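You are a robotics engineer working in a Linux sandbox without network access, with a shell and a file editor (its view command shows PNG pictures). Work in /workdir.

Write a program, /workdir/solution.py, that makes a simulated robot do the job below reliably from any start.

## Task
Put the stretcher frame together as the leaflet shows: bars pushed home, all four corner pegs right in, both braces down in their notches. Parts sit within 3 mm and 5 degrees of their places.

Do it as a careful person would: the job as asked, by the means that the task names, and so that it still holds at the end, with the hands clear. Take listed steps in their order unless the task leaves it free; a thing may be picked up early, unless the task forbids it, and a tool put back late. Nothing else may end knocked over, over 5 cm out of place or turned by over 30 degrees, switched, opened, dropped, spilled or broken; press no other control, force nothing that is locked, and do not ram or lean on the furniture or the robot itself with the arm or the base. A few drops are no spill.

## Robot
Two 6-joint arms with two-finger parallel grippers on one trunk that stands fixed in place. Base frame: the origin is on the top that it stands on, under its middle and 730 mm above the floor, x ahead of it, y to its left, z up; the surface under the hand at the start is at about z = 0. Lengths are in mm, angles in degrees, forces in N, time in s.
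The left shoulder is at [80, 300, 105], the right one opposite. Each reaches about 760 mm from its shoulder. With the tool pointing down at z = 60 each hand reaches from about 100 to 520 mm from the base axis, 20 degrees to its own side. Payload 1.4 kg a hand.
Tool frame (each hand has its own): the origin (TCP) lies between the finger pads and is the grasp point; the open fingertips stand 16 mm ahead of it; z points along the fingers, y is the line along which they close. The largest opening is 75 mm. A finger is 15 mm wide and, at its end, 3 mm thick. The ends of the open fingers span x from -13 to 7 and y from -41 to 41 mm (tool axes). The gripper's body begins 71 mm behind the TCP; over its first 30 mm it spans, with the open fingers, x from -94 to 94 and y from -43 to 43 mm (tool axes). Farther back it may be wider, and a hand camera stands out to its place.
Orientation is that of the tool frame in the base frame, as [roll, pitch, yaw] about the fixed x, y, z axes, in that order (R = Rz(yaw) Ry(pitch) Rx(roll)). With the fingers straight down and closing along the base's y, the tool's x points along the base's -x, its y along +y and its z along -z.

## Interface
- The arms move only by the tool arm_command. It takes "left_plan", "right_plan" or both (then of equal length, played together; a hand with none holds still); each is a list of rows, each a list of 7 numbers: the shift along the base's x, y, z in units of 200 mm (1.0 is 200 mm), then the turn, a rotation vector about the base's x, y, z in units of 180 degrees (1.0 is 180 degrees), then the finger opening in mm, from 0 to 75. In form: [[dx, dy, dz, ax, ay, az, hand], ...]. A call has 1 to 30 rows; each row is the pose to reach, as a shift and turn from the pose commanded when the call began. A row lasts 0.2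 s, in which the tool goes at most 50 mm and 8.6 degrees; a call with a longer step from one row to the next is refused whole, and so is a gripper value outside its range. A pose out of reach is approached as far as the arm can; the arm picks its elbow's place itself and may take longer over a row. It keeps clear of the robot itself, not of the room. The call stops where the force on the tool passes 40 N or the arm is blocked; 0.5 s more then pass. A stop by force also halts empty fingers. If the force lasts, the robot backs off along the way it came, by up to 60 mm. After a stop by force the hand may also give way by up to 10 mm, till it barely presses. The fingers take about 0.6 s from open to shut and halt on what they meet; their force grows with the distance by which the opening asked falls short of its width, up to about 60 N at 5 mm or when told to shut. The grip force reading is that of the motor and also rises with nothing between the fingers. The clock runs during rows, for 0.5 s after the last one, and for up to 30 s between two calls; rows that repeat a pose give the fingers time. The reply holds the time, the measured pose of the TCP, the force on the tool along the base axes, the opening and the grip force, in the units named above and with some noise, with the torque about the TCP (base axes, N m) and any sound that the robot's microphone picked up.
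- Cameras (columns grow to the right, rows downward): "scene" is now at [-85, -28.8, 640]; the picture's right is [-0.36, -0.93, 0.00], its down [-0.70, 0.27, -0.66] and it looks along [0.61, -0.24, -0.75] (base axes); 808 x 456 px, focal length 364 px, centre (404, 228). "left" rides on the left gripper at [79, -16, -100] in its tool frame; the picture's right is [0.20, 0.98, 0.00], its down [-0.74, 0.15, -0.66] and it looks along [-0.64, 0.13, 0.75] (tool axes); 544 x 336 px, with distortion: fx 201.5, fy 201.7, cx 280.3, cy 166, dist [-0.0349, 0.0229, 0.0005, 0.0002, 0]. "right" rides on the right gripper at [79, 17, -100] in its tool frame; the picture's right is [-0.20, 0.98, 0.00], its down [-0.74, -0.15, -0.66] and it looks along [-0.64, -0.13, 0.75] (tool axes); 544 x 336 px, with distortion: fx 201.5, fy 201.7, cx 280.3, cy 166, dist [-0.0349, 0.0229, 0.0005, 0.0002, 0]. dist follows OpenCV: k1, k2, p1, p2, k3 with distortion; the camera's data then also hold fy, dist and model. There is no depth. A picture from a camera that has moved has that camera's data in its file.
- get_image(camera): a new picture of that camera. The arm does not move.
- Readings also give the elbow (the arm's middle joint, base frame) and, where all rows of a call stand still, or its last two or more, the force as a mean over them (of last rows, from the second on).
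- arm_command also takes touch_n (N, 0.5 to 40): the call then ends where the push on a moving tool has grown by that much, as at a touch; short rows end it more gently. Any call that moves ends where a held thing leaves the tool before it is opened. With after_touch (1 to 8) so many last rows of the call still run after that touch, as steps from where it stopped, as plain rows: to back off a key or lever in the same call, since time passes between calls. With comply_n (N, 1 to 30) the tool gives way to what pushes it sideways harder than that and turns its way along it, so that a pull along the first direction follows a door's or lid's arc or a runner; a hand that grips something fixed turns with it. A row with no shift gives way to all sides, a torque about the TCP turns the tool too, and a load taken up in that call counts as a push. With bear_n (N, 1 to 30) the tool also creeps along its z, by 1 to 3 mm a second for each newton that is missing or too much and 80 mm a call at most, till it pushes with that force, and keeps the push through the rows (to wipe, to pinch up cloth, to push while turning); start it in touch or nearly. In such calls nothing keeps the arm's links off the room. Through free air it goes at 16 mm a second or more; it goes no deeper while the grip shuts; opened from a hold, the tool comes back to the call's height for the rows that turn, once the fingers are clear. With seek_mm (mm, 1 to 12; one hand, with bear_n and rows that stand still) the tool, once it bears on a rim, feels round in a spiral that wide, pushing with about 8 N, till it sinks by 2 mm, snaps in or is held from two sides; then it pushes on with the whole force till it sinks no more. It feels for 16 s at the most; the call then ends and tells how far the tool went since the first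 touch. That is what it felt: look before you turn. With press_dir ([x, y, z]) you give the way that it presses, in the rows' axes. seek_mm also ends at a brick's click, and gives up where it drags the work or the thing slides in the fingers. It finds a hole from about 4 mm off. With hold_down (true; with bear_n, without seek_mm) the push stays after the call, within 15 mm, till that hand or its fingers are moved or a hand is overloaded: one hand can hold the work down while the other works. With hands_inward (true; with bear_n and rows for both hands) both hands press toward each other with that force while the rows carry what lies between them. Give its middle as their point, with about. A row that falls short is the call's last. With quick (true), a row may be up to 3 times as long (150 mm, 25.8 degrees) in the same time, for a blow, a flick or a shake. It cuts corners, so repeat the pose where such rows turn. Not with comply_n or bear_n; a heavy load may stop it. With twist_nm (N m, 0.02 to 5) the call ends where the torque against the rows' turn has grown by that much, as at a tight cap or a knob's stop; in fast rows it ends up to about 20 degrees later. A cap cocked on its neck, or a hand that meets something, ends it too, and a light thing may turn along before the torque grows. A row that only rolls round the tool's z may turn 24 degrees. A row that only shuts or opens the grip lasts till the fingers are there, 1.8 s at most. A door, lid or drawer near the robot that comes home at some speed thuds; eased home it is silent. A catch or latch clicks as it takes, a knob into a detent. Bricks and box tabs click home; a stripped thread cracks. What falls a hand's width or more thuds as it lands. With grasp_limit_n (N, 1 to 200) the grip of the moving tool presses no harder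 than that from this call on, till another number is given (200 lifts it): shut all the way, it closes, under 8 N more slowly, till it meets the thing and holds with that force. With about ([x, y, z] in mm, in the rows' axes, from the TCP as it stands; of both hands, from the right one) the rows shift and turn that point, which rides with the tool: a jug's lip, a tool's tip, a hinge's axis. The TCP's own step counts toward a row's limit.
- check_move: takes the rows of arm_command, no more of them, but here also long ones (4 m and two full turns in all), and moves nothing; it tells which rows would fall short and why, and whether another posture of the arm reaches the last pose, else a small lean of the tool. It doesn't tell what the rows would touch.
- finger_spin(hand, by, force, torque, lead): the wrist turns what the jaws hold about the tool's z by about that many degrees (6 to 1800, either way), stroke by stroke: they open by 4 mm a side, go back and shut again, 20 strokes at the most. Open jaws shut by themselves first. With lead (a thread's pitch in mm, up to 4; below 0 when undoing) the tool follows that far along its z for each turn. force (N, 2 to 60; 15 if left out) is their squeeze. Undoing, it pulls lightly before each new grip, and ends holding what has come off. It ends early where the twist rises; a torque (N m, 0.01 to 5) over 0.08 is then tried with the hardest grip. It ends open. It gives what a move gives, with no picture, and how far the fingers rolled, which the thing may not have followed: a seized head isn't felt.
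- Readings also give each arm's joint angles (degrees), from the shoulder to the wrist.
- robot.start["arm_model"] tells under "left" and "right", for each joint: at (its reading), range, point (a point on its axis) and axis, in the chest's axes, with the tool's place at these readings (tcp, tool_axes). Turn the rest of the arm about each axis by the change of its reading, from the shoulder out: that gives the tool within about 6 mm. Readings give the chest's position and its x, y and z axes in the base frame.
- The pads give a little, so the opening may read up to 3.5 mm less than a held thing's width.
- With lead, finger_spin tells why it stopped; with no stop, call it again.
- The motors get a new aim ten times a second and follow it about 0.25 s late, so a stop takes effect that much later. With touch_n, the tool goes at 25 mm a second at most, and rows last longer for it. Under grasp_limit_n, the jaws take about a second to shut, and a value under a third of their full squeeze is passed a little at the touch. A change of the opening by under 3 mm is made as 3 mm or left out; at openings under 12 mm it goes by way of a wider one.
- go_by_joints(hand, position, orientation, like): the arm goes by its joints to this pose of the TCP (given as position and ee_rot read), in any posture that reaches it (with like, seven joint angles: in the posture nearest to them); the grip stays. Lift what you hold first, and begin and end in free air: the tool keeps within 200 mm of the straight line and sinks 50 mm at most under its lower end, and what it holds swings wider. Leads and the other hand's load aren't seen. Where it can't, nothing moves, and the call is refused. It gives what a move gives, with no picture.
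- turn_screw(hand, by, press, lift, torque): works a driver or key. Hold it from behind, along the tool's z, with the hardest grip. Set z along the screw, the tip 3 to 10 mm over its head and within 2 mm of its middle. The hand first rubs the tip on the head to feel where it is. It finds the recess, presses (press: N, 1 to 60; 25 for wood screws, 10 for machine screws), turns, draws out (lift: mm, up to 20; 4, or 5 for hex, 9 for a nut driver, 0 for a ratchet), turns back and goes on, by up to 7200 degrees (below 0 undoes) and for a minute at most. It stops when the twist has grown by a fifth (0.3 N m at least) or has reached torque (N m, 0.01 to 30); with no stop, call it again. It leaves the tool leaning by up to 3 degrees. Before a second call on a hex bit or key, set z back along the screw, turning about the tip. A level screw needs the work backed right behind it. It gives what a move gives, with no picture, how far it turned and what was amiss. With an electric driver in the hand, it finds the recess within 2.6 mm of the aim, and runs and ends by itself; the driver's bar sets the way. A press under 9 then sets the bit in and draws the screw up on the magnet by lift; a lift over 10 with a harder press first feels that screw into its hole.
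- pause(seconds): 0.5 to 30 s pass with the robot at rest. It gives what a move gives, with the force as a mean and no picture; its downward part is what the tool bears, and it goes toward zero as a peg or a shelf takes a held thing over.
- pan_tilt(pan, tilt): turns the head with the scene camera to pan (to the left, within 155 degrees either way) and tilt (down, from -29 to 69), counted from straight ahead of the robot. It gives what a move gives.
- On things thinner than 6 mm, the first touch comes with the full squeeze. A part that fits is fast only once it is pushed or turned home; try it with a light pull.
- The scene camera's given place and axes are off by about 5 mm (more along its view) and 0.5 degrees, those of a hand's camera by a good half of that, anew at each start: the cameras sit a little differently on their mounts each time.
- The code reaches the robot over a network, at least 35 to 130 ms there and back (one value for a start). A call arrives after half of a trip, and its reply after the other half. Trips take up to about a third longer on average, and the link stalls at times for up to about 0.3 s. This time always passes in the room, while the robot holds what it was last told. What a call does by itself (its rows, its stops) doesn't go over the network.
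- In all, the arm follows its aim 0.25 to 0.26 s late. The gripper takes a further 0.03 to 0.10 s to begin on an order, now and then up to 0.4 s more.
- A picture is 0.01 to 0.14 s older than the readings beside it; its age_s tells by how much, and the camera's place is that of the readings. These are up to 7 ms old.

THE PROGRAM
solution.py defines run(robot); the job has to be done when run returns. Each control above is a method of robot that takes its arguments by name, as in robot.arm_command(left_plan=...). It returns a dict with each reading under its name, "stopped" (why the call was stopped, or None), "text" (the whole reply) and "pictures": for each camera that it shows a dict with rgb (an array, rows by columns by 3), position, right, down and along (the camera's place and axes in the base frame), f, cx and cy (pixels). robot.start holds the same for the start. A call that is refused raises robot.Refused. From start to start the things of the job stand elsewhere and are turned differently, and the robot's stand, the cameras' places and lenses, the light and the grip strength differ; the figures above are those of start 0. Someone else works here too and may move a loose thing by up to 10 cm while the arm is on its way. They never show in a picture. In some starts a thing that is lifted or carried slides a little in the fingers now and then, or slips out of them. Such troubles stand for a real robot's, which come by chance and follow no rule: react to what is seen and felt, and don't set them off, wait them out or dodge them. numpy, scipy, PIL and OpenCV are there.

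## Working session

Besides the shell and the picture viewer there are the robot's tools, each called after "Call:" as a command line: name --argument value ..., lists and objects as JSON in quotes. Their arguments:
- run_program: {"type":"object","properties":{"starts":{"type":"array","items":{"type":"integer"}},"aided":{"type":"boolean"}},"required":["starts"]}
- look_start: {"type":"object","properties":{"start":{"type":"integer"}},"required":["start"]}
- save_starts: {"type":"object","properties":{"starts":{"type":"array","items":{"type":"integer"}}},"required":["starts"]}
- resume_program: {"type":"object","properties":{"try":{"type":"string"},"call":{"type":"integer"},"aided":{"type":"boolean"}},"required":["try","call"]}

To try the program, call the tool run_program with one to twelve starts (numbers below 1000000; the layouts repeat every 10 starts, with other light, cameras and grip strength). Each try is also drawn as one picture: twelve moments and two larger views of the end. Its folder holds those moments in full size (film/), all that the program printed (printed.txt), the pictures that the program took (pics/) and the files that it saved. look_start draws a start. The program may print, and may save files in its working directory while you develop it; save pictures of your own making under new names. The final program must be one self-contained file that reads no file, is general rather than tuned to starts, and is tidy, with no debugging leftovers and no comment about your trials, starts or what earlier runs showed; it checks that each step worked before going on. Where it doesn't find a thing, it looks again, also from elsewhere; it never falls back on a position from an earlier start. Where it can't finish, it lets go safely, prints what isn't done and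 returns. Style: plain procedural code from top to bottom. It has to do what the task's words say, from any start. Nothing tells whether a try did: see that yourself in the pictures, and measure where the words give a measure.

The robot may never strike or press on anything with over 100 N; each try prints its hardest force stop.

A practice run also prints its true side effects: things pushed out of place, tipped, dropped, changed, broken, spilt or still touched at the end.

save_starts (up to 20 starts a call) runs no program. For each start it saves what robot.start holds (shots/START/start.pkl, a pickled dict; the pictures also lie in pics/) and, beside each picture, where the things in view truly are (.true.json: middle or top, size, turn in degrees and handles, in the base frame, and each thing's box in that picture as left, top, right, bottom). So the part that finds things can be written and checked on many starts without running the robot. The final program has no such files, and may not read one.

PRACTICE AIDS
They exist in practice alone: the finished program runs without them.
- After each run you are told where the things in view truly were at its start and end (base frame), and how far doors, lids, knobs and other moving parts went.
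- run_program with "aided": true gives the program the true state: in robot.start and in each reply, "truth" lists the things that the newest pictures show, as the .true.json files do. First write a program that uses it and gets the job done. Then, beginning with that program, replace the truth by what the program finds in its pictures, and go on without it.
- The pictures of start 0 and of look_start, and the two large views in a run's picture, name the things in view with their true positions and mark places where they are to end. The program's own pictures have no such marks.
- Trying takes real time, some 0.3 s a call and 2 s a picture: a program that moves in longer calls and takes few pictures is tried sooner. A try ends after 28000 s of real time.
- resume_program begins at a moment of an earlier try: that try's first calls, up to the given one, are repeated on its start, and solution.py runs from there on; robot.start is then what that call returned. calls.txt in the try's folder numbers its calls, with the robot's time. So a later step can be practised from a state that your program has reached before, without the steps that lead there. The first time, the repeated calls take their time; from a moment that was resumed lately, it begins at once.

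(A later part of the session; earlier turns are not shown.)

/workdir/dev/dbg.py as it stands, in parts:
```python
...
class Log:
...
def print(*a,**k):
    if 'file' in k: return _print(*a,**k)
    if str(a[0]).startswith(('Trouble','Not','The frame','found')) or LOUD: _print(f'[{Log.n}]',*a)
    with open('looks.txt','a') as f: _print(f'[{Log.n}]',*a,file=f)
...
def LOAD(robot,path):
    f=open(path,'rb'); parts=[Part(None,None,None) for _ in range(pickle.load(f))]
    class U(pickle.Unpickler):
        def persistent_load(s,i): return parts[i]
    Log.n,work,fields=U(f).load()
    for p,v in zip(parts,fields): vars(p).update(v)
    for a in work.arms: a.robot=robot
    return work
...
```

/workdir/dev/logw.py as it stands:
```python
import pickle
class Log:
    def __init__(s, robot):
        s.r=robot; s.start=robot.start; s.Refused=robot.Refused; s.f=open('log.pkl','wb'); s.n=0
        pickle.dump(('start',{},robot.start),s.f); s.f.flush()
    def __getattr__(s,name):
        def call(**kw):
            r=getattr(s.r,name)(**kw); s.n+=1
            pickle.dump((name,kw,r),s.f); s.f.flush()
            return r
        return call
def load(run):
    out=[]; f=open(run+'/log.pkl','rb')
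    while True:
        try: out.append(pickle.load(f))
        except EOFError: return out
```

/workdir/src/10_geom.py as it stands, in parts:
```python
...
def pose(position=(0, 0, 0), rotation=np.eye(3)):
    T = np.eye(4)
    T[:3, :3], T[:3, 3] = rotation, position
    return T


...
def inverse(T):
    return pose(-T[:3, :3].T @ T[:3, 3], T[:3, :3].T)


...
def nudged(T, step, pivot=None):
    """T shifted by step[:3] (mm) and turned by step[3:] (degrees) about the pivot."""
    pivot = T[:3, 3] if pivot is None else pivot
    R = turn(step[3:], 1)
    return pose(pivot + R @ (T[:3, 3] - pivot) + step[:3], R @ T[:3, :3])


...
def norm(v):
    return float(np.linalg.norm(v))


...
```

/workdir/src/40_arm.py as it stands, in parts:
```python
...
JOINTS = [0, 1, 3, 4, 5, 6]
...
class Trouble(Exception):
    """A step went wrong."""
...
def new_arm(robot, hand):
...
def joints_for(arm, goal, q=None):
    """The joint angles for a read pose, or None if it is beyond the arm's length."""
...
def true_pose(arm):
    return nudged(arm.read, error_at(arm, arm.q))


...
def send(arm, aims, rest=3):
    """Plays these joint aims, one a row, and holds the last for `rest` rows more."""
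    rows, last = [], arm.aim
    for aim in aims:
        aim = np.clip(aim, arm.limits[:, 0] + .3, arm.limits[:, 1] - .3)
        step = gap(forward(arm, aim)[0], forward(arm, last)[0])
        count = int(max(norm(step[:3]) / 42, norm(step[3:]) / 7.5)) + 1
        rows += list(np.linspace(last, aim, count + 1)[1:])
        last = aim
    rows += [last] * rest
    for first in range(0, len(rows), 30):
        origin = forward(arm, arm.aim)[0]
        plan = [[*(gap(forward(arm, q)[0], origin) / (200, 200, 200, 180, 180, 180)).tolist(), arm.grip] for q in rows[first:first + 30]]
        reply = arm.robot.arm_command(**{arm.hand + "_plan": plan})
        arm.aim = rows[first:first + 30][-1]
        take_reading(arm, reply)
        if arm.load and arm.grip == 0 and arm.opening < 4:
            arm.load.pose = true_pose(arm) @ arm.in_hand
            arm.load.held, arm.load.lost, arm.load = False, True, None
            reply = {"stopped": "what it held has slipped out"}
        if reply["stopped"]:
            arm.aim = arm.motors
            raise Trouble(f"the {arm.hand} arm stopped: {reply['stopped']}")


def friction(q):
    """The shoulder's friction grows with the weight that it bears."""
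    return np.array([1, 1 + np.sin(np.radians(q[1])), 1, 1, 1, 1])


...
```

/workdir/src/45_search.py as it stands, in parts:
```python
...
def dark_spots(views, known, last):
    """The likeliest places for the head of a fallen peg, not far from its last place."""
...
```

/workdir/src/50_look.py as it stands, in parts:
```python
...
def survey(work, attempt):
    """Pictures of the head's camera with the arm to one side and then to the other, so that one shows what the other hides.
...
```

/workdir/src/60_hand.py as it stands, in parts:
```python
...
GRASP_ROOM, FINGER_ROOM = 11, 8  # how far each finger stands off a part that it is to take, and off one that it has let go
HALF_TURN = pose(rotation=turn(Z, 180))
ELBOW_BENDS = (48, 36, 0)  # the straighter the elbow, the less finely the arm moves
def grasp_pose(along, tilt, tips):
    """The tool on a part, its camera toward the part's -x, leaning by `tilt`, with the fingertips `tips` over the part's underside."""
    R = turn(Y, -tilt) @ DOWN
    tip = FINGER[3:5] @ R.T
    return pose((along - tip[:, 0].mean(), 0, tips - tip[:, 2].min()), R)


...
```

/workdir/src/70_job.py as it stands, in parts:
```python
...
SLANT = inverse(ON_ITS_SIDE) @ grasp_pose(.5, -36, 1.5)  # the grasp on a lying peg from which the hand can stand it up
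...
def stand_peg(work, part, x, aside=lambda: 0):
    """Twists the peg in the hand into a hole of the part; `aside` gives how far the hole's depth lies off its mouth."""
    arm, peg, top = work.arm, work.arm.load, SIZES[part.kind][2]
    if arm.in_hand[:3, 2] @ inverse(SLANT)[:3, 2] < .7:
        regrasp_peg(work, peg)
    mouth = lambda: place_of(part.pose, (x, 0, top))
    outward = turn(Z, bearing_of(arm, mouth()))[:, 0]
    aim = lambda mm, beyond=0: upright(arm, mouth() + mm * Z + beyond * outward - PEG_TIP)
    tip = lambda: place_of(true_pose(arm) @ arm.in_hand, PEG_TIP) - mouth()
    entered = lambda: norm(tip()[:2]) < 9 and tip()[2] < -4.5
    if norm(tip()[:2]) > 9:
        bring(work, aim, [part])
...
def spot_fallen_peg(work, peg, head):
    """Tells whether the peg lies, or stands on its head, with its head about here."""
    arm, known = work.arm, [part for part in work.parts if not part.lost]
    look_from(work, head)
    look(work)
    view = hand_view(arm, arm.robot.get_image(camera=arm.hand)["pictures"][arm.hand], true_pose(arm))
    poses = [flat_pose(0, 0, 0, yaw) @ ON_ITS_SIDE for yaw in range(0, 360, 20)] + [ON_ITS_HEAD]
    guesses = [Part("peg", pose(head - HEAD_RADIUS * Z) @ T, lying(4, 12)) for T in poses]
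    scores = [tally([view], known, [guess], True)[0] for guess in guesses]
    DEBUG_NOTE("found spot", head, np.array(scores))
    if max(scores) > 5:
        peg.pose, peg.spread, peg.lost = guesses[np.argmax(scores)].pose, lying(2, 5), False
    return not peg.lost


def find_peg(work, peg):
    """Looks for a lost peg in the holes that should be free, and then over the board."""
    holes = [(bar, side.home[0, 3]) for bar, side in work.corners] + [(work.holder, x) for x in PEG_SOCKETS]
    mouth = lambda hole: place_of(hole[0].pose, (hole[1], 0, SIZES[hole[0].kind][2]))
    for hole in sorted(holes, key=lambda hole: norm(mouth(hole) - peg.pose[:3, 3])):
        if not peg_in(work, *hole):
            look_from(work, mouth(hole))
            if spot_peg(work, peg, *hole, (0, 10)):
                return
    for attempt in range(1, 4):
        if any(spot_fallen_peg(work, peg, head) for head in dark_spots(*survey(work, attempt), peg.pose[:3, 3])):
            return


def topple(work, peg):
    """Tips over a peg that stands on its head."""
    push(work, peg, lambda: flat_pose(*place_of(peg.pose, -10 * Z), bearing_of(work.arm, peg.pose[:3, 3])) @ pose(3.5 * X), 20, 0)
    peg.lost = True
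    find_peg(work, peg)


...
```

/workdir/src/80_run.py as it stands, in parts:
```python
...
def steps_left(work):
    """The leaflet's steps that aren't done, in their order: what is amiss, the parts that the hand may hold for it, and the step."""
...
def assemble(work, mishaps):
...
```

```bash
cd /workdir && sed -n '/^\[391\]/,$p' runs/044_start64/looks.txt | cut -c1-200; python3 - <<'E'
import pickle,numpy as np
f=open('/workdir/runs/044_start64/log.pkl','rb'); L=[]
while True:
    try: L.append(pickle.load(f))
    except EOFError: break
for i,(n,kw,r) in enumerate(L):
    if (391<i+317<402 or i+317>470) and n=='arm_command': print(i+317,r['right_position'],r['right_ee_rot'],r['right_ft_force'],r['right_opening'],r['right_joint angles'])
E
```

```text
[391] found spot [390.9  11.9  19.3] [ -5.5  -5.7  -4.4  -3.6   0.   -2.   -3.   -3.4  -4.3   5.8  -3.5  -8.1 -10.   -6.4  -6.7 -10.6 -11.1 -11.3  -5.4]
[391] STEP a corner peg isn't in
  [393] look [ 0.3 -0.9  0.5 -0.1 -0.4 -0.1] B:155/0.9 S0:35/0.9 lb:163/1.0 h:71/1.0 p0:43/1.0 p3:35/0.9
  [395] look [-0.3  0.7 -1.  -0.   0.1  0. ] B:164/0.9 S0:49/0.6 lb:184/1.0 h:73/1.0 p0:43/1.0 p3:35/0.9
  [397] look [-0.4  0.1 -0.   0.  -0.1  0. ] B:165/1.0 S0:43/0.7 lb:176/1.0 h:74/1.0 p0:44/1.0 p3:35/0.9
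  [399] look [-0.2 -0.1  0.1  0.1 -0.1 -0. ] B:163/0.9 S0:43/0.7 lb:173/1.0 h:75/1.0 p0:42/1.0 p3:34/0.9
  [401] look [-0.2 -0.2  0.1  0.1 -0.1 -0. ] B:163/0.9 S0:41/0.8 lb:171/1.0 h:75/1.0 p0:42/1.0 p3:33/0.9
[401] Trouble: the hand doesn't get to where it should
  [405] look [-0.1 -0.4  0.  -0.   0.   0.1] bd:82/1.0 B:129/1.0 S0:117/0.8 lb:105/1.0 h:26/0.8 p0:27/1.0 p1:39/0.8
  [407] look [-0.3 -0.7 -0.3 -0.   0.1 -0.1] B:114/1.0 A:112/1.0 S0:104/1.0 lb:191/1.0 S1:154/1.0 sb:33/1.0 h:64/1.0 p0:21/1.0 p2:28/0.9 p3:16/0.9
  [409] look [ 0.6 -0.   0.4 -0.1 -0.1 -0. ] bd:91/1.0 B:174/1.0 A:75/1.0 S0:120/1.0 S1:105/1.0 sb:139/1.0 p2:30/1.0
  [411] look [ 0.1 -1.   0.4 -0.2 -0.2  0.1] bd:70/1.0 B:120/1.0 S1:92/1.0 sb:99/0.9 p2:22/1.0
[411] STEP a corner peg isn't in
  [413] look [-0.3  0.3  0.6  0.2  0.   0. ] B:151/1.0 S0:46/0.7 lb:170/1.0 h:88/1.0 p0:44/1.0 p3:33/0.9
  [420] look [ 0.3 -0.7 -0.4 -0.1 -0.1  0.1] B:158/1.0 S0:53/0.7 lb:184/1.0 h:80/1.0 p0:42/1.0 p3:33/0.9
  [423] look [ 0.1 -0.2 -0.4 -0.  -0.1  0. ] B:159/0.9 S0:48/0.8 lb:177/1.0 h:78/1.0 p0:44/1.0 p3:32/0.9
  [425] look [-0.4 -0.2  0.2  0.   0.  -0. ] B:154/1.0 S0:54/0.9 lb:194/1.0 h:79/1.0 p0:43/1.0 p3:37/0.9
  [432] look [ 0.3 -0.   0.   0.1 -0.1 -0. ] B:152/1.0 S0:58/0.8 lb:204/1.0 h:75/1.0 p0:42/1.0 p3:35/0.9
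  [437] look [ 0.1 -0.9 -0.2  0.   0.  -0. ] B:220/1.0 S0:91/1.0 lb:159/1.0 h:37/1.0 p0:26/0.3 p2:36/0.9 p3:33/0.9
  [437] look [ 0.1 -0.9 -0.2  0.   0.  -0. ] B:220/1.0 S0:91/1.0 lb:159/1.0 h:37/1.0 p0:26/0.3 p2:36/0.9 p3:32/0.9
  [437] look [ 0.2 -0.9 -0.2  0.   0.  -0. ] B:218/1.0 S0:91/1.0 lb:159/1.0 h:37/1.0 p0:25/0.2 p2:36/0.9 p3:32/0.9
  [437] look [ 0.1 -0.8 -0.1  0.  -0.  -0. ] B:236/1.0 S0:91/1.0 lb:159/1.0 h:37/1.0 p0:25/0.2 p2:36/0.8 p3:32/0.9
  [438] look [-0.1 -0.2 -0.   0.  -0.   0. ] B:224/1.0 S0:91/1.0 lb:159/1.0 h:37/1.0 p0:23/0.1 p2:36/0.9 p3:32/0.9
  [438] look [-0.1 -0.2 -0.   0.  -0.   0. ] B:224/1.0 S0:91/1.0 lb:159/1.0 h:37/1.0 p0:23/0.1 p2:36/0.9 p3:32/0.9
  [438] look [-0.1 -0.2 -0.   0.  -0.   0. ] B:223/1.0 S0:91/1.0 lb:159/1.0 h:37/1.0 p0:23/0.1 p2:36/0.9 p3:32/0.9
  [438] look [-0.1 -0.2 -0.   0.  -0.   0. ] B:236/1.0 S0:91/1.0 lb:159/1.0 h:37/1.0 p0:23/0.1 p2:36/0.9 p3:32/0.9
  [440] look [ 0.1 -0.2 -0.2 -0.   0.  -0. ] bd:249/0.6 B:139/1.0 A:260/1.0 S0:66/0.9 lb:64/0.9 S1:48/1.0 p0:26/0.2 p1:31/1.0 p2:33/1.0
  [440] look [ 0.1 -0.2 -0.2  0.   0.  -0. ] bd:249/0.6 B:139/1.0 A:260/1.0 S0:66/0.9 lb:64/0.9 S1:48/1.0 p0:26/0.2 p1:32/1.0 p2:33/1.0
  [440] look [ 0.1 -0.1 -0.2 -0.   0.  -0. ] bd:249/0.6 B:139/1.0 A:264/1.0 S0:65/1.0 lb:65/0.9 S1:48/1.0 p0:25/0.2 p1:32/1.0 p2:33/1.0
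  [440] look [ 0.1 -0.1 -0.1 -0.   0.  -0. ] bd:249/0.6 B:139/1.0 A:275/1.0 S0:65/1.0 lb:65/0.9 S1:48/1.0 p0:25/0.2 p1:31/1.0 p2:33/0.9
  [441] look [-0.1 -0.  -0.  -0.   0.   0. ] bd:250/0.6 B:139/1.0 A:266/1.0 S0:65/0.9 lb:64/0.9 S1:48/1.0 p0:25/0.0 p1:32/1.0 p2:33/1.0
  [441] look [-0.1 -0.  -0.  -0.   0.   0. ] bd:250/0.6 B:139/1.0 A:266/1.0 S0:65/0.9 lb:64/0.9 S1:48/1.0 p0:25/0.0 p1:30/1.0 p2:33/1.0
  [441] look [-0.1 -0.  -0.1  0.  -0.   0. ] bd:250/0.6 B:139/1.0 A:262/1.0 S0:65/0.9 lb:64/0.9 S1:48/1.0 p0:25/0.3 p1:30/1.0 p2:34/0.9
  [441] look [-0.1 -0.  -0.1 -0.   0.   0. ] bd:250/0.6 B:139/1.0 A:275/1.0 S0:65/0.9 lb:64/0.9 S1:48/1.0 p0:25/0.3 p1:32/1.0 p2:34/1.0
  [443] look [ 0.3  0.7 -0.5 -0.4  0.   0.1] bd:66/1.0 lb:82/1.0 h:114/1.0 p0:25/0.2 p3:36/0.8
  [443] look [ 0.3  0.7 -0.5 -0.4  0.1  0.1] bd:66/1.0 lb:83/1.0 h:115/1.0 p0:25/0.2 p3:35/0.7
  [443] look [ 0.4  0.8 -0.5 -0.4  0.1  0.1] bd:66/1.0 lb:83/1.0 h:114/1.0 p0:24/0.1 p3:36/0.7
  [443] look [ 0.3  0.8 -0.5 -0.5  0.1  0.1] bd:67/1.0 lb:83/1.0 h:116/1.0 p0:24/0.1 p3:36/0.7
  [444] look [ 0.4  0.4 -0.1 -0.2  0.2  0. ] bd:67/1.0 lb:83/1.0 h:111/1.0 p0:22/0.0 p3:35/0.8
  [444] look [ 0.5  0.5 -0.1 -0.2  0.2  0. ] bd:67/1.0 lb:83/1.0 h:112/1.0 p0:22/0.0 p3:36/0.8
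  [444] look [ 0.5  0.5 -0.1 -0.2  0.2  0. ] bd:67/1.0 lb:83/1.0 h:112/1.0 p0:22/0.0 p3:36/0.8
  [444] look [ 0.4  0.5 -0.  -0.2  0.2  0. ] bd:67/1.0 lb:83/1.0 h:116/1.0 p0:22/0.0 p3:35/0.8
  [446] look [ 0.2  0.5  0.1 -0.3 -0.  -0. ] bd:51/1.0 lb:62/1.0 h:89/1.0 p0:27/0.1
  [446] look [ 0.2  0.5  0.1 -0.3  0.  -0. ] bd:51/1.0 lb:62/1.0 h:89/1.0 p0:27/0.1
  [446] look [ 0.2  0.6  0.2 -0.4  0.   0. ] bd:51/1.0 lb:62/1.0 h:87/1.0 p0:24/0.2
  [446] look [ 0.2  0.6  0.2 -0.4  0.   0. ] bd:51/1.0 lb:62/1.0 h:89/1.0 p0:24/0.2
  [447] look [-0.2  0.5  0.3 -0.3  0.1  0. ] bd:51/1.0 lb:62/1.0 h:87/1.0 p0:26/0.0
  [447] look [-0.2  0.5  0.4 -0.4  0.1  0.1] bd:52/1.0 lb:62/1.0 h:88/1.0 p0:26/0.0
  [447] look [-0.2  0.5  0.4 -0.4  0.1  0.1] bd:52/1.0 lb:62/1.0 h:87/1.0 p0:22/0.3
  [447] look [-0.2  0.5  0.3 -0.3  0.1  0.1] bd:52/1.0 lb:62/1.0 h:89/1.0 p0:22/0.3
  [449] look [-0.9  0.3  0.6 -0.3  0.1  0. ] bd:79/1.0 lb:101/1.0 h:94/0.9 p0:26/0.2 p3:30/0.8
  [449] look [-0.9  0.4  0.7 -0.4  0.1  0. ] bd:79/1.0 lb:100/1.0 h:94/0.9 p0:26/0.2 p3:30/0.8
  [449] look [-0.8  0.4  0.7 -0.4  0.1  0. ] bd:79/1.0 lb:101/1.0 h:94/0.9 p0:26/0.2 p3:31/0.8
  [449] look [-0.8  0.5  0.7 -0.4  0.1  0. ] bd:79/1.0 lb:101/1.0 h:94/0.9 p0:26/0.2 p3:30/0.8
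  [450] look [ 0.2  0.4  0.2 -0.2  0.1  0. ] bd:79/1.0 lb:100/1.0 h:90/0.9 p0:22/0.0 p3:32/0.7
  [450] look [ 0.2  0.5  0.2 -0.3  0.1  0. ] bd:79/1.0 lb:100/1.0 h:90/0.9 p0:22/0.0 p3:32/0.7
  [450] look [ 0.2  0.5  0.2 -0.3  0.1  0. ] bd:79/1.0 lb:100/1.0 h:91/0.9 p0:22/0.0 p3:33/0.8
  [450] look [ 0.2  0.5  0.2 -0.3  0.1  0. ] bd:79/1.0 lb:100/1.0 h:94/0.9 p0:22/0.0 p3:32/0.7
  [452] look [ 1.3  0.1 -0.8 -0.   0.1  0. ] bd:71/1.0 lb:121/1.0 h:69/1.0 p0:26/0.2 p3:23/0.9
  [452] look [ 1.3  0.1 -0.8  0.   0.1  0. ] bd:71/1.0 lb:121/1.0 h:70/1.0 p0:26/0.2 p3:24/0.9
  [452] look [ 1.4  0.2 -0.8 -0.   0.1  0. ] bd:71/1.0 lb:121/1.0 h:67/1.0 p0:24/0.2 p3:25/0.8
  [452] look [ 1.3  0.2 -0.8 -0.   0.1  0. ] bd:71/1.0 lb:121/1.0 h:70/1.0 p0:24/0.2 p3:24/0.8
  [453] look [ 0.3  0.2  0.2 -0.1  0.1  0.1] bd:71/1.0 lb:121/1.0 h:67/1.0 p0:21/0.0 p3:25/0.9
  [453] look [ 0.3  0.2  0.2 -0.1  0.2  0.1] bd:71/1.0 lb:121/1.0 h:67/1.0 p0:21/0.0 p3:24/0.9
  [453] look [ 0.3  0.2  0.2 -0.1  0.2  0.1] bd:71/1.0 lb:121/1.0 h:66/1.0 p0:23/0.0 p3:24/0.9
  [453] look [ 0.3  0.2  0.2 -0.1  0.2  0.1] bd:71/1.0 lb:121/1.0 h:70/1.0 p0:23/0.0 p3:24/0.9
  [455] look [ 0.6 -0.3  0.3 -0.1  0.1 -0.1] bd:39/1.0 B:212/1.0 S1:131/0.9 sb:175/1.0 p0:23/0.3 p2:39/0.8
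  [455] look [ 0.6 -0.3  0.3 -0.1  0.1 -0.1] bd:39/1.0 B:212/1.0 S1:131/0.9 sb:175/1.0 p0:23/0.3 p2:39/0.8
  [455] look [ 0.8 -0.4  0.3 -0.1  0.1 -0.1] bd:40/1.0 B:213/1.0 S1:131/0.9 sb:176/1.0 p0:23/0.2 p2:39/0.8
  [455] look [ 0.8 -0.4  0.2 -0.1  0.1 -0.1] bd:40/1.0 B:230/1.0 S1:131/0.9 sb:175/1.0 p0:23/0.2 p2:39/0.8
  [456] look [ 0.3 -0.1  0.1  0.   0.1 -0. ] bd:40/1.0 B:215/1.0 S1:131/0.9 sb:177/1.0 p0:21/0.0 p2:39/0.9
  [456] look [ 0.3 -0.1  0.1  0.   0.1 -0. ] bd:40/1.0 B:215/1.0 S1:131/0.9 sb:177/1.0 p0:21/0.0 p2:40/0.9
  [456] look [ 0.3 -0.1  0.1  0.   0.1 -0. ] bd:40/1.0 B:215/1.0 S1:131/0.9 sb:177/1.0 p0:21/0.0 p2:40/0.9
  [456] look [ 0.3 -0.   0.1  0.   0.1 -0. ] bd:40/1.0 B:230/1.0 S1:131/0.9 sb:177/1.0 p0:21/0.0 p2:39/0.9
  [458] look [ 1.2  0.6  0.1 -0.2 -0.1 -0.2] bd:20/0.8 B:105/1.0 A:163/1.0 S1:40/1.0 sb:68/1.0 p0:23/0.3 p2:33/0.9
  [458] look [ 1.2  0.6  0.1 -0.2 -0.1 -0.2] bd:20/0.8 B:105/1.0 A:163/1.0 S1:40/1.0 sb:68/1.0 p0:24/0.2 p2:33/0.9
  [458] look [ 1.2  0.4  0.1 -0.2 -0.1 -0.2] bd:16/0.9 B:105/1.0 A:167/1.0 S1:41/1.0 sb:68/1.0 p0:25/0.2 p2:34/0.9
  [458] look [ 1.3  0.4  0.1 -0.2 -0.1 -0.2] bd:16/0.9 B:105/1.0 A:179/1.0 S1:40/1.0 sb:68/1.0 p0:25/0.2 p2:34/0.9
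  [459] look [ 0.   0.1  0.1 -0.   0.1 -0. ] bd:15/1.0 B:105/1.0 A:167/1.0 S1:40/1.0 sb:67/1.0 p0:23/0.3 p2:33/0.9
  [459] look [ 0.   0.1  0.1 -0.   0.1 -0. ] bd:14/1.0 B:105/1.0 A:167/1.0 S1:40/1.0 sb:67/1.0 p0:23/0.3 p2:33/0.9
  [459] look [-0.   0.1  0.  -0.   0.  -0. ] bd:15/1.0 B:105/1.0 A:167/1.0 S1:41/1.0 sb:67/1.0 p0:23/0.2 p2:32/0.9
  [459] look [ 0.   0.1 -0.  -0.   0.  -0. ] bd:15/1.0 B:105/1.0 A:178/1.0 S1:40/1.0 sb:67/1.0 p0:23/0.2 p2:32/0.9
  [471] look [ 0.3 -1.1  0.3 -0.1 -0.   0.1] B:187/1.0 S0:103/0.8 lb:165/1.0 h:72/1.0 p3:25/1.0
[472] found spot [ 429.4 -117.2   19.3] [ -6.4  10.    9.6  10.2 -13.7  -8.2  -6.5  -4.8  -4.8  -5.6  -0.6  -2.  -10.2  -9.4  -8.   -5.4  -5.7  -8.3  -6.8]
[472] Trouble: a corner peg isn't in
  [475] look [-0.6  0.2 -0.1  0.1 -0.  -0.1] bd:82/1.0 B:138/1.0 S0:118/0.8 lb:160/1.0 h:39/0.9 p0:17/1.0 p1:39/0.9 p3:13/1.0
  [477] look [-0.2 -0.5 -0.3 -0.1  0.1 -0.1] B:131/1.0 A:110/1.0 S0:102/0.9 lb:160/1.0 S1:158/1.0 sb:31/1.0 h:65/1.0 p2:27/0.9 p3:16/0.9
  [479] look [ 0.6 -0.4  0.2 -0.1 -0.2  0. ] bd:85/1.0 B:172/1.0 A:75/1.0 S0:119/1.0 S1:116/0.9 sb:105/1.0 p2:30/1.0
  [481] look [ 0.4 -0.6  0.  -0.1 -0.  -0.1] bd:77/1.0 B:122/1.0 S1:94/1.0 sb:120/0.9 p2:34/0.9
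[481] STEP a corner peg isn't in
  [483] look [ 0.8  0.2  0.3  0.2 -0.1  0. ] B:175/1.0 S0:84/0.6 lb:183/1.0 h:96/1.0 p0:42/1.0 p3:28/0.9
  [487] look [ 0.2  0.   0.3  0.  -0.1 -0. ] B:153/1.0 S0:98/0.7 lb:178/1.0 h:80/1.0 p0:40/1.0 p3:29/0.9
  [489] look [-0.8 -0.3 -0.5 -0.1  0.3 -0. ] B:147/1.0 S0:104/0.7 lb:171/0.9 h:75/1.0 p0:43/0.9 p3:30/0.9
  [496] look [ 0.  -0.2  0.3 -0.1  0.1 -0.1] B:144/1.0 S0:110/0.7 lb:158/0.9 h:68/1.0 p0:47/0.8 p3:31/0.9
  [499] look [ 0.2 -0.1 -0.1  0.   0.1  0. ] B:142/1.0 S0:109/0.7 lb:160/0.9 h:69/1.0 p0:47/0.8 p3:31/0.8
  [501] look [0.2 0.  0.1 0.  0.  0. ] B:143/1.0 S0:110/0.7 lb:183/0.9 h:69/1.0 p0:30/0.8 p3:31/0.9
  [503] look [ 0.6  0.1  0.4  0.1 -0.2  0.1] B:180/1.0 S0:84/0.6 lb:203/1.0 h:96/1.0 p0:30/0.9 p3:26/0.9
[503] Trouble: the arm can't reach [ 241. -185.   58.]
[504] STEP a corner peg isn't in
  [505] look [-0.1 -0.2 -0.1  0.  -0.   0. ] B:186/1.0 S0:81/0.6 lb:198/1.0 h:96/1.0 p0:28/1.0 p3:24/0.9
[505] Trouble: the arm can't reach [ 241. -185.   58.]
[506] STEP a corner peg isn't in
  [507] look [ 0.1 -0.1  0.2  0.1 -0.1  0. ] B:182/1.0 S0:78/0.6 lb:200/1.0 h:98/1.0 p0:28/1.0 p3:24/0.9
[507] Trouble: the arm can't reach [ 241. -185.   58.]
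[508] STEP a corner peg isn't in
  [509] look [-0.3 -0.3  0.2  0.   0.   0. ] B:179/1.0 S0:71/0.7 lb:191/1.0 h:99/1.0 p0:27/1.0 p3:23/0.9
[509] Trouble: the arm can't reach [ 241. -185.   58.]
[509] left ["a corner peg isn't in", "a corner peg isn't in", "a corner peg isn't in", "a corner peg isn't in", "the short brace isn't down", "the long brace isn't down"]
392 [474.2, -100.9, 77.2] [-178.6, 6.1, -155.0] [-13.2, -6.4, -4.0] 0.0 [26.1, 53.6, 0.0, 36.7, 83.7, 91.5, 1.1]
394 [464.3, -97.9, 67.7] [-178.5, 3.9, -154.1] [8.3, 3.4, 0.1] 0.0 [27.0, 53.6, 0.0, 39.1, 83.5, 91.5, 1.1]
396 [467.0, -96.3, 71.2] [-178.6, 4.8, -154.1] [12.1, 6.0, 2.4] 0.0 [27.0, 53.4, 0.0, 38.5, 83.3, 91.5, 1.1]
398 [466.8, -95.9, 71.3] [-178.6, 4.8, -154.0] [12.2, 5.1, 2.2] 0.0 [27.1, 53.4, 0.0, 38.5, 83.3, 91.5, 1.1]
400 [466.9, -94.9, 72.0] [-178.6, 5.0, -153.9] [12.9, 6.2, 3.3] 0.0 [27.2, 53.3, 0.0, 38.4, 83.2, 91.5, 1.1]
474 [303.8, -69.3, 135.1] [-179.0, 0.4, -137.5] [6.8, 5.3, 2.3] 75.0 [43.7, 24.0, 0.0, 73.1, 82.5, 91.0, 1.3]
476 [324.1, -223.3, 133.7] [-178.5, 0.0, -164.5] [6.3, 1.9, 2.8] 75.0 [16.9, 10.3, 0.0, 91.4, 78.4, 91.5, 1.4]
478 [320.0, -365.8, 134.3] [-178.2, -0.1, 165.4] [-4.7, 1.8, -4.5] 75.0 [-13.3, 8.8, 0.0, 93.0, 78.3, 91.8, 1.3]
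480 [303.1, -514.6, 134.9] [-178.0, 0.1, 138.3] [-5.9, 5.3, -3.5] 75.0 [-40.6, 21.6, 0.0, 76.6, 81.7, 92.0, 1.1]
482 [432.7, -107.7, 75.3] [-179.1, 0.3, -147.3] [-8.6, -5.1, -2.4] 37.0 [28.1, 46.4, 0.0, 50.8, 82.4, 90.9, -4.6]
484 [433.5, -111.1, 41.6] [-178.6, -0.2, -148.2] [-1.5, 0.4, 1.9] 37.0 [27.8, 46.2, 0.0, 58.9, 75.0, 91.4, -4.0]
485 [433.8, -112.3, 42.5] [-178.1, -0.3, -148.7] [-8.7, -4.9, -3.3] 37.0 [27.8, 46.2, 0.0, 58.7, 75.3, 91.9, -3.5]
486 [434.6, -111.6, 43.9] [-178.4, -0.1, -148.4] [-10.9, -5.3, -2.9] 37.0 [27.8, 46.2, 0.0, 58.3, 75.4, 91.6, -3.8]
488 [435.2, -110.2, 37.5] [-178.8, 0.4, -148.1] [9.8, 6.4, 1.4] 37.0 [27.8, 46.1, 0.0, 60.0, 73.4, 91.2, -4.1]
490 [435.8, -110.8, 31.1] [-178.5, 0.5, -148.0] [10.1, 5.9, 1.6] 37.0 [27.7, 46.1, 0.0, 61.4, 71.9, 91.4, -4.2]
491 [434.8, -111.6, 28.9] [-178.5, 0.4, -148.0] [10.5, 6.8, 1.4] 37.0 [27.7, 45.9, 0.0, 62.2, 71.4, 91.5, -4.3]
492 [435.2, -111.9, 28.9] [-178.5, 0.4, -147.5] [10.3, 5.9, 1.6] 37.0 [27.7, 45.9, 0.0, 62.2, 71.3, 91.5, -4.8]
493 [435.3, -112.1, 29.0] [-178.4, 0.4, -147.6] [11.1, 6.4, 1.1] 37.0 [27.7, 45.9, 0.0, 62.3, 71.3, 91.6, -4.6]
494 [435.1, -112.0, 29.0] [-178.4, 0.4, -148.1] [9.7, 5.1, 1.1] 37.0 [27.7, 45.8, 0.0, 62.3, 71.3, 91.6, -4.2]
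495 [434.6, -111.2, 29.0] [-178.7, 0.5, -148.2] [8.6, 4.8, 0.5] 37.0 [27.7, 45.8, 0.0, 62.3, 71.3, 91.3, -4.1]
497 [434.4, -110.9, 29.2] [-178.9, 0.5, -147.7] [9.2, 4.9, 1.5] 37.0 [27.7, 45.8, 0.0, 62.3, 71.3, 91.1, -4.6]
498 [434.4, -111.0, 29.3] [-178.9, 0.5, -147.7] [10.1, 5.5, 0.7] 37.0 [27.7, 45.8, 0.0, 62.4, 71.3, 91.1, -4.6]
500 [434.3, -111.1, 29.3] [-178.9, 0.5, -147.7] [3.9, 1.6, -0.6] 13.4 [27.7, 45.8, 0.0, 62.4, 71.3, 91.1, -4.6]
502 [433.8, -111.5, 77.2] [-179.0, 0.4, -147.7] [-11.9, -6.6, -3.2] 13.4 [27.6, 46.0, 0.0, 51.1, 82.4, 91.0, -4.7]
```

```bash
cd /workdir && cat > dev/t40.py <<'E'
import sys,time; sys.path.insert(0,'/workdir/dev')
from dv import *
class R: start=load('runs/031_start64')[0][2]
arm=new_arm(R,'right')
L=load('runs/031_start64')[1:182]+load('runs/043_start64')[1:137]+load('runs/044_start64')[1:]
T=None
for i,(n,kw,r) in enumerate(L,1):
    if n=='go_by_joints':
        T=pose(kw['position'],Rotation.from_euler('xyz',kw['orientation'],degrees=True).as_matrix())
    elif n=='arm_command' and T is not None:
        T=nudged(T,np.array(kw['right_plan'][-1][:6])*(200,200,200,180,180,180))
    else: continue
    m=np.array(r['right_joint angles'])[JOINTS]; a=joints_for(arm,T,m)
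    if i>280 and i<420 or i%20==0: print(i,n,m,None if a is None else a-m,r['stopped'],r['text'][:0], [l for l in r['text'].split('\n') if 'short' in l or 'reach' in l])
E
python3 dev/t40.py | cut -c1-220
```

```text
40 arm_command [ 23.3  16.7 106.   56.4  91.   22.9] [ 0.25 -1.37  0.63 -0.78 -0.81 -0.84] None  []
80 arm_command [-10.9   2.6 103.7  73.8  91.8 -10.9] [-0.1   0.91 -1.24  0.7   0.33 -0.57] None  []
100 arm_command [-23.5  17.9 105.2  57.   91.6 -23.4] [ 0.15 -1.55  0.91 -1.17 -0.72  0.72] None  []
120 arm_command [-22.2  21.   98.6  60.1  91.8 -22.1] [-0.36  1.1  -0.89  0.55  0.69  0.71] None  []
140 arm_command [  2.2  38.5  62.3  79.6 101.   91.7] [ 0.17  0.89 -0.64  0.21  0.91  0.85] None  []
160 arm_command [  1.8  38.7  72.8  68.9 101.5  91.9] [-0.22  1.29  0.81 -1.15  0.73  0.72] None  []
180 arm_command [-10.6   2.2 104.1  73.3  91.7 -10.8] [-0.24  1.07 -1.33 -0.66  0.67 -0.69] None  []
260 arm_command [52.1 45.9 55.5 61.9 91.4  0.8] [ 0.27 -1.3   1.07 -1.25 -0.65 -0.79] None  []
280 arm_command [56.7 38.9 68.  57.4 91.4  0.9] [-0.34  1.28  1.16 -1.13  0.83 -0.73] None  []
281 arm_command [56.7 38.9 68.  57.4 91.4  0.9] [-0.34  1.28  1.16 -1.13  0.9  -0.94] None  []
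282 arm_command [56.7 38.9 68.1 57.3 91.5  0.9] [-0.34  1.28  1.06 -1.03  0.88 -1.16] None  []
283 arm_command [56.7 38.8 68.1 57.3 91.5  0.9] [-0.34  1.38  1.06 -1.03  0.88 -1.39] None  []
285 arm_command [56.7 38.9 68.1 57.3 91.5  0.7] [-0.34  1.28  1.06 -1.03  0.88 -1.33] None  []
286 arm_command [56.7 38.9 68.1 57.3 91.5  0.8] [-0.34  1.28  1.06 -1.03  0.88  0.71] None  []
287 arm_command [56.7 38.8 68.1 57.2 91.5  1. ] [-0.34  1.38  1.06 -0.93  0.88  0.74] None  []
288 arm_command [56.7 38.8 68.1 57.2 91.5  1. ] [-0.34  1.38  1.06 -0.93  0.88  0.78] None  []
289 arm_command [56.7 38.8 68.1 57.2 91.5  1. ] [-0.34  1.38  1.06 -0.93  0.88  0.82] None  []
291 arm_command [56.7 38.8 68.1 57.2 91.5  1. ] [-0.34  1.38  1.06 -0.93  0.88  0.83] None  []
292 arm_command [56.7 38.8 68.2 57.2 91.5  1.1] [-0.34  1.38  0.96  1.03  0.88  0.73] None  []
293 arm_command [56.7 38.8 68.1 57.3 91.5  1. ] [-0.34  1.38  1.06  1.06  0.88 -0.78] None  []
294 arm_command [56.7 38.8 68.2 57.3 91.5  1. ] [-0.34  1.38  0.96  1.17  0.88 -0.92] None  []
295 arm_command [56.7 38.8 68.2 57.3 91.5  1. ] [-0.34  1.38  0.96  1.27  0.88 -1.06] None  []
297 arm_command [56.7 38.8 68.2 57.3 91.5  1. ] [-0.34  1.38  0.96  1.37  0.88 -1.17] None  []
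298 arm_command [56.7 38.8 68.2 57.3 91.2  0.8] [-0.34  1.38  0.96  1.49 -0.73 -1.07] None  []
299 arm_command [56.7 38.8 68.2 57.3 91.1  0.7] [-0.34  1.38  0.96  1.61 -0.74 -0.97] None  []
300 arm_command [56.6 38.8 68.2 57.3 91.1  0.7] [-0.24  1.38  0.96  1.72 -0.84 -0.97] None  []
301 arm_command [56.7 38.8 68.2 57.3 91.   0.7] [-0.34  1.38  0.96  1.82 -0.85 -0.97] None  []
303 arm_command [56.6 38.7 68.3 57.3 90.9  0.2] [-0.24  1.48  0.86  1.82 -0.75 -0.47] None  []
305 arm_command [56.5 39.2 57.1 67.7 90.7  0. ] [-0.36  1.42 -1.09  0.88 -0.55 -0.27] None  []
306 arm_command [-18.9  27.7  75.6  61.7  92.    1. ] [-0.21  1.56 -1.68  1.14  0.62  0.79] None  []
308 arm_command [-40.7  21.6  76.   82.2  92.    0.9] [-0.28 -1.44 -1.12  0.82  0.44 -0.66] None  []
310 arm_command [-40.7  21.6  76.3  81.8  91.6   0.8] [-0.28 -1.44  0.97 -1.01 -0.78 -0.56] None  []
312 arm_command [-12.8   8.8  93.   77.9  91.3   1.6] [ 0.16 -1.25  0.8  -0.76 -0.6   0.72] None  []
314 arm_command [16.8 10.1 91.3 78.8 90.9  1.2] [ 0.53  0.75 -0.78  0.54 -0.39 -0.42] None  []
316 arm_command [43.6 24.3 72.8 82.9 91.2  0.8] [ 0.14  1.18 -1.12  0.62  0.84 -0.62] None  []
319 arm_command [43.3 24.3 72.8 82.6 91.4  0.8] [-0.51  1.18 -1.12 -0.93  0.59 -0.69] None  []
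322 arm_command [ 1.2 22.8 74.9 82.3 91.9  1.2] [ 0.08  1.62 -1.64  0.98  0.37  0.94] None  []
325 arm_command [-40.7  21.7  76.3  81.7  92.2   0.9] [-0.11  1.29 -1.33  0.98  0.07  0.97] None  []
328 arm_command [27.6 43.4 55.4 81.1 90.9  1. ] [ 0.28  1.07 -0.72  0.57 -0.39 -0.74] None  []
332 arm_command [43.5 23.8 73.2 82.5 91.3  0.9] [ 0.21 -1.06  0.45  1.16  0.71  0.74] None  []
335 arm_command [ 1.5 23.3 74.2 82.6 92.   1.5] [-0.08  1.12 -0.94  0.82  0.3   0.62] None  []
338 arm_command [-40.6  22.1  75.5  82.4  91.7   1.3] [-0.16  0.74 -0.32  0.25 -0.79  0.57] None  []
341 arm_command [ 56.6   8.4 105.9  65.2  90.6   0.5] [ 0.53  0.99 -1.17 -0.65 -0.38 -0.45] None  []
345 arm_command [43.3 24.2 73.2 82.5 91.5  0.8] [-0.34  1.27 -1.45  1.03  0.53  0.86] None  []
348 arm_command [ 1.4 23.1 74.5 82.5 91.9  1.4] [-0.    1.25 -1.2   0.82  0.37  0.72] None  []
351 arm_command [-40.8  21.9  76.1  81.8  92.1   0.9] [ 0.05  0.94 -0.96  0.79  0.17  0.96] None  []
354 arm_command [44.7 45.1 51.5 78.1 91.6  0.7] [ 0.17  1.06 -0.78  0.56  0.52 -0.63] None  []
357 arm_command [-11.4  17.7  94.1  68.1  91.7   1.3] [-0.12  1.18 -0.98  0.59  0.64 -0.62] None  []
361 arm_command [-40.3  21.6  76.5  81.7  92.2   1.4] [-0.37  1.13 -1.16  0.76  0.34  0.46] None  []
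364 arm_command [ 2.  22.9 74.9 82.5 90.9  1.1] [ 0.23  1.41 -1.48  0.75 -0.25 -0.47] None  []
367 arm_command [43.5 24.4 72.6 82.9 91.2  0.8] [ 0.23  1.18 -1.03  0.67  0.86 -0.61] None  []
370 arm_command [44.3 44.9 52.1 77.5 91.5  0.5] [ 0.54  1.39 -1.5  -0.53  0.69 -0.48] None  []
373 arm_command [-1.1 30.  74.7 75.2 91.9  1.1] [-0.3   1.22 -1.1   0.85  0.36 -0.55] None  []
376 arm_command [ 29.  -18.2 132.7  65.1  91.    0.4] [ 3.45 -2.25  2.1   1.24 -0.45  2.69] None  ["right hand out of reach, approached as far as the arm can: row 11 (row 11: the arm would meet the robot's body; short by
380 arm_command [30.2 26.  70.3 83.7 91.2  0.9] [ 1.81 -0.72  1.66 -0.05  0.79 -0.51] None  []
383 arm_command [-13.7  25.4  71.   83.4  91.9   2.2] [ 0.13 -1.64  3.02 -0.54  0.35 -0.16] None  []
386 arm_command [-53.1  23.4  73.7  82.1  92.2   2.8] [-0.73 -0.95  1.8  -0.2   0.35 -2.5 ] None  []
389 arm_command [43.5 46.7 48.3 78.9 90.9  0.7] [ 1.43 -0.42  2.21 -0.74 -0.47 -0.61] None  []
392 arm_command [26.1 53.6 36.7 83.7 91.5  1.1] [ 1.   -1.61  4.78 -1.97  0.67  0.6 ] None  []
394 arm_command [27.  53.6 39.1 83.5 91.5  1.1] [ 1.32 -5.16  5.7  -3.59  0.67 -0.84] None  []
396 arm_command [27.  53.4 38.5 83.3 91.5  1.1] [ 1.45 -5.05  6.32 -3.38  0.67 -0.87] None  []
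398 arm_command [27.1 53.4 38.5 83.3 91.5  1.1] [ 1.5  -4.99  6.21 -3.33  0.67 -0.85] None  []
400 arm_command [27.2 53.3 38.4 83.2 91.5  1.1] [ 1.55 -4.84  6.24 -3.19  0.67 -0.84] None  []
402 arm_command [27.3 57.4 29.7 87.  91.5  1.1] [ 1.45 -1.55  4.74 -1.51  0.67 -0.84] None  []
403 go_by_joints [27.1 57.5 29.2 87.3 91.4  1.1] [-0.07  0.03  0.16 -0.09  0.   -0.  ] None  []
404 arm_command [44.7 24.2 73.  82.5 91.   1. ] [ 0.01 -1.39  0.94  0.5  -0.6   0.64] None  []
406 arm_command [16.9  9.8 92.2 78.4 91.6  1.4] [-0.23 -1.19  0.7  -0.8   0.48 -0.58] None  []
408 arm_command [-12.9   9.   92.9  78.2  91.8   1.7] [-0.35  0.82 -1.26  0.26  0.48  0.6 ] None  []
410 arm_command [-40.6  21.5  76.5  81.   92.    1.1] [-0.16  1.23 -1.24  0.83  0.44  0.75] None  []
412 arm_command [28.4 50.5 42.9 80.9 91.5  1.1] [ 0.21  1.65 -1.71  1.17  0.64 -0.84] None  []
414 arm_command [27.6 51.  44.  81.3 91.6  0.6] [-0.44  1.15  0.55  0.15  0.7  -0.39] None  []
415 arm_command [27.3 51.  42.3 81.3 91.6  0.7] [-0.38  1.15 -0.81  0.3   0.7   0.85] None  []
416 arm_command [27.3 51.  42.4 81.3 91.3  1.2] [-0.38  1.15  0.83  0.46 -0.61  0.58] None  []
417 arm_command [27.2 51.  43.  81.4 91.2  1. ] [-0.28  1.15  0.45  0.59 -0.6  -0.7 ] None  []
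418 arm_command [27.2 51.1 41.6 81.9 91.1  0.8] [-0.28  1.05 -0.16  0.24 -0.5  -0.5 ] None  []
419 arm_command [27.2 51.1 43.3 81.4 91.1  0.8] [-0.28  1.05 -0.34 -0.28 -0.5  -0.5 ] None  []
480 arm_command [-40.6  21.6  76.6  81.7  92.    1.1] [-0.22  1.   -1.26  0.91  0.25  0.82] None  []
500 arm_command [27.7 45.8 62.4 71.3 91.1 -4.6] [-0.26 -1.46  0.23 -0.49 -0.71 -0.58] None  []
```

```bash
cd /workdir && cat > dev/t41.py <<'E'
import sys,glob,re; sys.path.insert(0,'/workdir/dev')
from logw import load
import collections
kinds=collections.Counter()
for run in sorted(glob.glob('runs/033_*')+glob.glob('runs/031_*')+glob.glob('runs/044_*')):
    for i,(n,kw,r) in enumerate(load(run)):
        if n=='arm_command':
            for l in r['text'].split('\n'):
                k=re.sub(r'[-\d.]+','#',l)[:70]
                kinds[k]+=1
                if 'reach' in l: print(run,i,l, list(r.keys()) if kinds[k]==1 else '')
for k,c in kinds.most_common(): print(c,k)
E
python3 dev/t41.py | cut -c1-700
```

```text
runs/044_start64 59 right hand out of reach, approached as far as the arm can: row 11 (row 11: the arm would meet the robot's body; short by 10.0 mm and 1.0 degrees) ['stopped', 'text', 'time', 'left_position', 'left_ee_rot', 'left_ft_force', 'left_moment', 'left_opening', 'left_grip_force', 'left_joint angles', 'left_elbow', 'right_position', 'right_ee_rot', 'right_ft_force', 'right_moment', 'right_opening', 'right_grip_force', 'right_joint angles', 'right_elbow', 'right hand out of reach, approached as far as the arm can', "right joints allow a turn about the tool's z of", 'chest position', 'chest axes', 'head pan, tilt']
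11185 time: #
11185 left_position: [#, #, #]
11185 left_ee_rot: [#, #, #]
11185 left_ft_force: [#, #, #]
11185 left_moment: [#, #, #]
11185 left_opening: #
11185 left_grip_force: #
11185 left_joint angles: [#, #, #, #, #, #, #]
11185 left_elbow: [#, #, #]
11185 right_position: [#, #, #]
11185 right_ee_rot: [#, #, #]
11185 right_ft_force: [#, #, #]
11185 right_moment: [#, #, #]
11185 right_opening: #
11185 right_grip_force: #
11185 right_joint angles: [#, #, #, #, #, #, #]
11185 right_elbow: [#, #, #]
11185 right joints allow a turn about the tool's z of: [#, #]
11185 chest position: [#, #, #]
11185 chest axes: [[#, #, #], [#, #, #], [#, #, #]]
11185 head pan, tilt: [#, #]
10926 left_mean force: [#, #, #]
10926 right_mean force: [#, #, #]
5 stopped in row # (right hand): the held thing left the tool; the comma
1 right hand out of reach, approached as far as the arm can: row # (row 
```

```bash
cd /workdir && python3 - <<'E'
p='src/70_job.py'; s=open(p).read()
s=s.replace('''    peg.lost = True
    find_peg(work, peg)
''','''    peg.lost = True
''')
s=s.replace("if max(scores) > 5:","if max(scores) > 2:")
s=s.replace('''        if any(spot_fallen_peg(work, peg, head) for head in dark_spots(*survey(work, attempt), peg.pose[:3, 3])):
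            return
''','''        for head in dark_spots(*survey(work, attempt), peg.pose[:3, 3]):
            if norm((head - work.arm.points[0])[:2]) > NEAREST and spot_fallen_peg(work, peg, head):
                return
''')
s=s.replace("if arm.in_hand[:3, 2] @ inverse(SLANT)[:3, 2] < .7:","if arm.in_hand[:3, 2] @ grasp_pose(0, 32, 0)[2, :3] < .87:")
open(p,'w').write(s)
p='src/60_hand.py'; s=open(p).read()
s=s.replace("HALF_TURN = ","NEAREST = 185  # nearer to the arm's foot, the hand would meet the robot\nHALF_TURN = ",1)
open(p,'w').write(s)
p='src/40_arm.py'; s=open(p).read()
old=s[s.index("        if arm.load and arm.grip == 0"):s.index("def friction")]
new='''        stopped = reply["stopped"] or ("out of reach" in reply["text"] and "the pose is out of reach")
        if arm.load and arm.grip == 0 and arm.opening < 4:
            arm.load.pose = true_pose(arm) @ arm.in_hand
            arm.load.held, arm.load.lost, arm.load = False, True, None
            stopped = "what it held has slipped out"
        if stopped:
            arm.aim = arm.motors
            raise Trouble(f"the {arm.hand} arm stopped: {stopped}")


'''
s=s.replace(old,new)
open(p,'w').write(s)
E
cat > dev/e15.py <<'E'

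CK='__CK__'
LOUD=True
def run(robot):
    robot=Log(robot); work=LOAD(robot,CK)
    global fit_short_brace
    def fit_short_brace(*a): raise SystemExit
    try: assemble(work,5)
    except SystemExit: pass
    print('left',[s[0] for s in steps_left(work)]); robot.get_image(camera='scene')
E
./mkr e15 044_start64 481
```

```text
(no output)
```

Call:
resume_program --try "044_start64" --call 481

```text
start 64: the program ran to its end; ended at 1256 s after 320 calls; force stops 0; side effects: str peg2 is still touched; picture: runs/045_start64/film.png
truly, at the start (base frame, mm): long stretcher bar middle [250.0, -305.0, 23.0], turned 90.0 degrees; long stretcher bar middle [375.0, -680.0, 23.0], turned -179.0 degrees; short stretcher bar middle [385.0, -530.0, 23.0], turned 88.0 degrees; short stretcher bar middle [365.0, -80.0, 23.0], turned 92.0 degrees; short cross brace middle [375.0, -605.0, 18.0], turned 180.0 degrees; long cross brace middle [375.0, -5.0, 18.0], turned 180.0 degrees; corner peg middle [460.0, 80.0, 32.0], turned 90.0 degrees; corner peg middle [410.0, 80.0, 32.0], turned 90.0 degrees; corner peg middle [360.0, 80.0, 32.0], turned 90.0 degrees; corner peg middle [310.0, 80.0, 32.0], turned 90.0 degrees; work board middle [375.0, -305.0, 6.0], turned 90.0 degrees; peg holder middle [385.0, 80.0, 24.0], turned 90.0 degrees
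truly, at the end (base frame, mm): long stretcher bar middle [249.0, -305.0, 23.0], turned 90.0 degrees; long stretcher bar middle [454.0, -305.0, 23.0], turned 90.0 degrees; short stretcher bar middle [352.0, -437.0, 23.0], turned 90.0 degrees; short stretcher bar middle [352.0, -172.0, 23.0], turned 90.0 degrees; short cross brace middle [375.0, -605.0, 18.0], turned -180.0 degrees; long cross brace middle [375.0, -5.0, 18.0], turned 180.0 degrees; corner peg middle [400.0, 15.0, 20.0], turned 94.0 degrees; corner peg middle [227.0, -55.0, 20.0], turned -33.0 degrees; corner peg middle [257.0, -203.0, 74.0], turned 7.0 degrees; corner peg middle [391.0, -367.0, 20.0], turned 143.0 degrees; work board middle [375.0, -305.0, 6.0], turned 90.0 degrees; peg holder middle [389.0, 80.0, 24.0], turned 90.0 degrees
[530] Trouble: the hand doesn't get to where it should
[629] Trouble: the hand doesn't get to where it should
[641] Trouble: the peg isn't where it was
[687] found spot [ 290.7 -335.8   19.3] [ -3.8  -3.2  -5.3  -6.2  -1.7  -1.5  -5.4  -9.  -10.6  -8.8 -11.   -8.2 -12.4  -9.1  -6.3  -9.6 -12.3  -8.5  -8.2]
[690] found spot [ 423.1 -198.2   19.3] [-10.   -9.4 -11.  -11.7 -14.4  -9.4  -3.8  -6.   -3.3  -8.   -5.5  -7.4  -6.2  -5.4  -3.5  -6.8  -6.3  -6.8  -8.2]
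[693] found spot [ 443.7 -318.3   28.8] [ -9.6 -11.4 -11.6 -15.2  -9.6  -5.   -7.8 -12.   -9.6  -9.2 -11.2 -11.  -11.6 -10.   -7.   -9.5 -11.9 -13.2  -8. ]
[706] found spot [ 290.6 -338.8   19.3] [ -3.8  -5.6  -2.2 -11.6  -0.1  -0.7  -8.6  -7.  -11.4  -9.8 -11.4 -11.1 -13.6  -5.8  -5.3  -7.1  -9.5  -3.4 -11. ]
[709] found spot [405.9   8.8  30. ] [ -3.8  -0.9 -12.6 -12.6 -11.1 -17.4 -15.9 -14.4  -6.5 -12.9 -14.  -13.7 -12.6 -12.8 -13.2  -9.4  -9.5  -5.2  -9.7]
[712] found spot [ 420.1 -198.2   19.3] [ -8.5 -11.9 -13.4 -11.1 -14.5 -10.6  -5.2  -4.6  -8.8  -8.4  -8.6  -7.8  -7.9  -6.8  -7.8  -7.4  -6.9  -8.5 -11.1]
[725] found spot [ 396.2 -174.1   39.8] [-17.  -16.8 -13.6  -8.1 -12.2 -12.  -13.8 -11.1 -12.2 -12.4 -10.8  -9.   -9.  -14.2 -12.6 -14.2 -10.3 -10.  -10.2]
[728] found spot [ 293.6 -350.8   19.3] [ 3.  -1.1 -4.1 -9.2 -3.7 -2.8 -8.  -6.   0.4 -1.  -5.6 -6.7 -7.2 12.5 11.1 12.1 -0.9 -3.  -5. ]
[794] Trouble: the right arm stopped: the pose is out of reach
[797] Trouble: the right arm stopped: the pose is out of reach
[800] Trouble: the right arm stopped: the pose is out of reach
[800] left ["a corner peg isn't in", "a corner peg isn't in", "a corner peg isn't in", "a corner peg isn't in", "the short brace isn't down", "the long brace isn't down"]
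```

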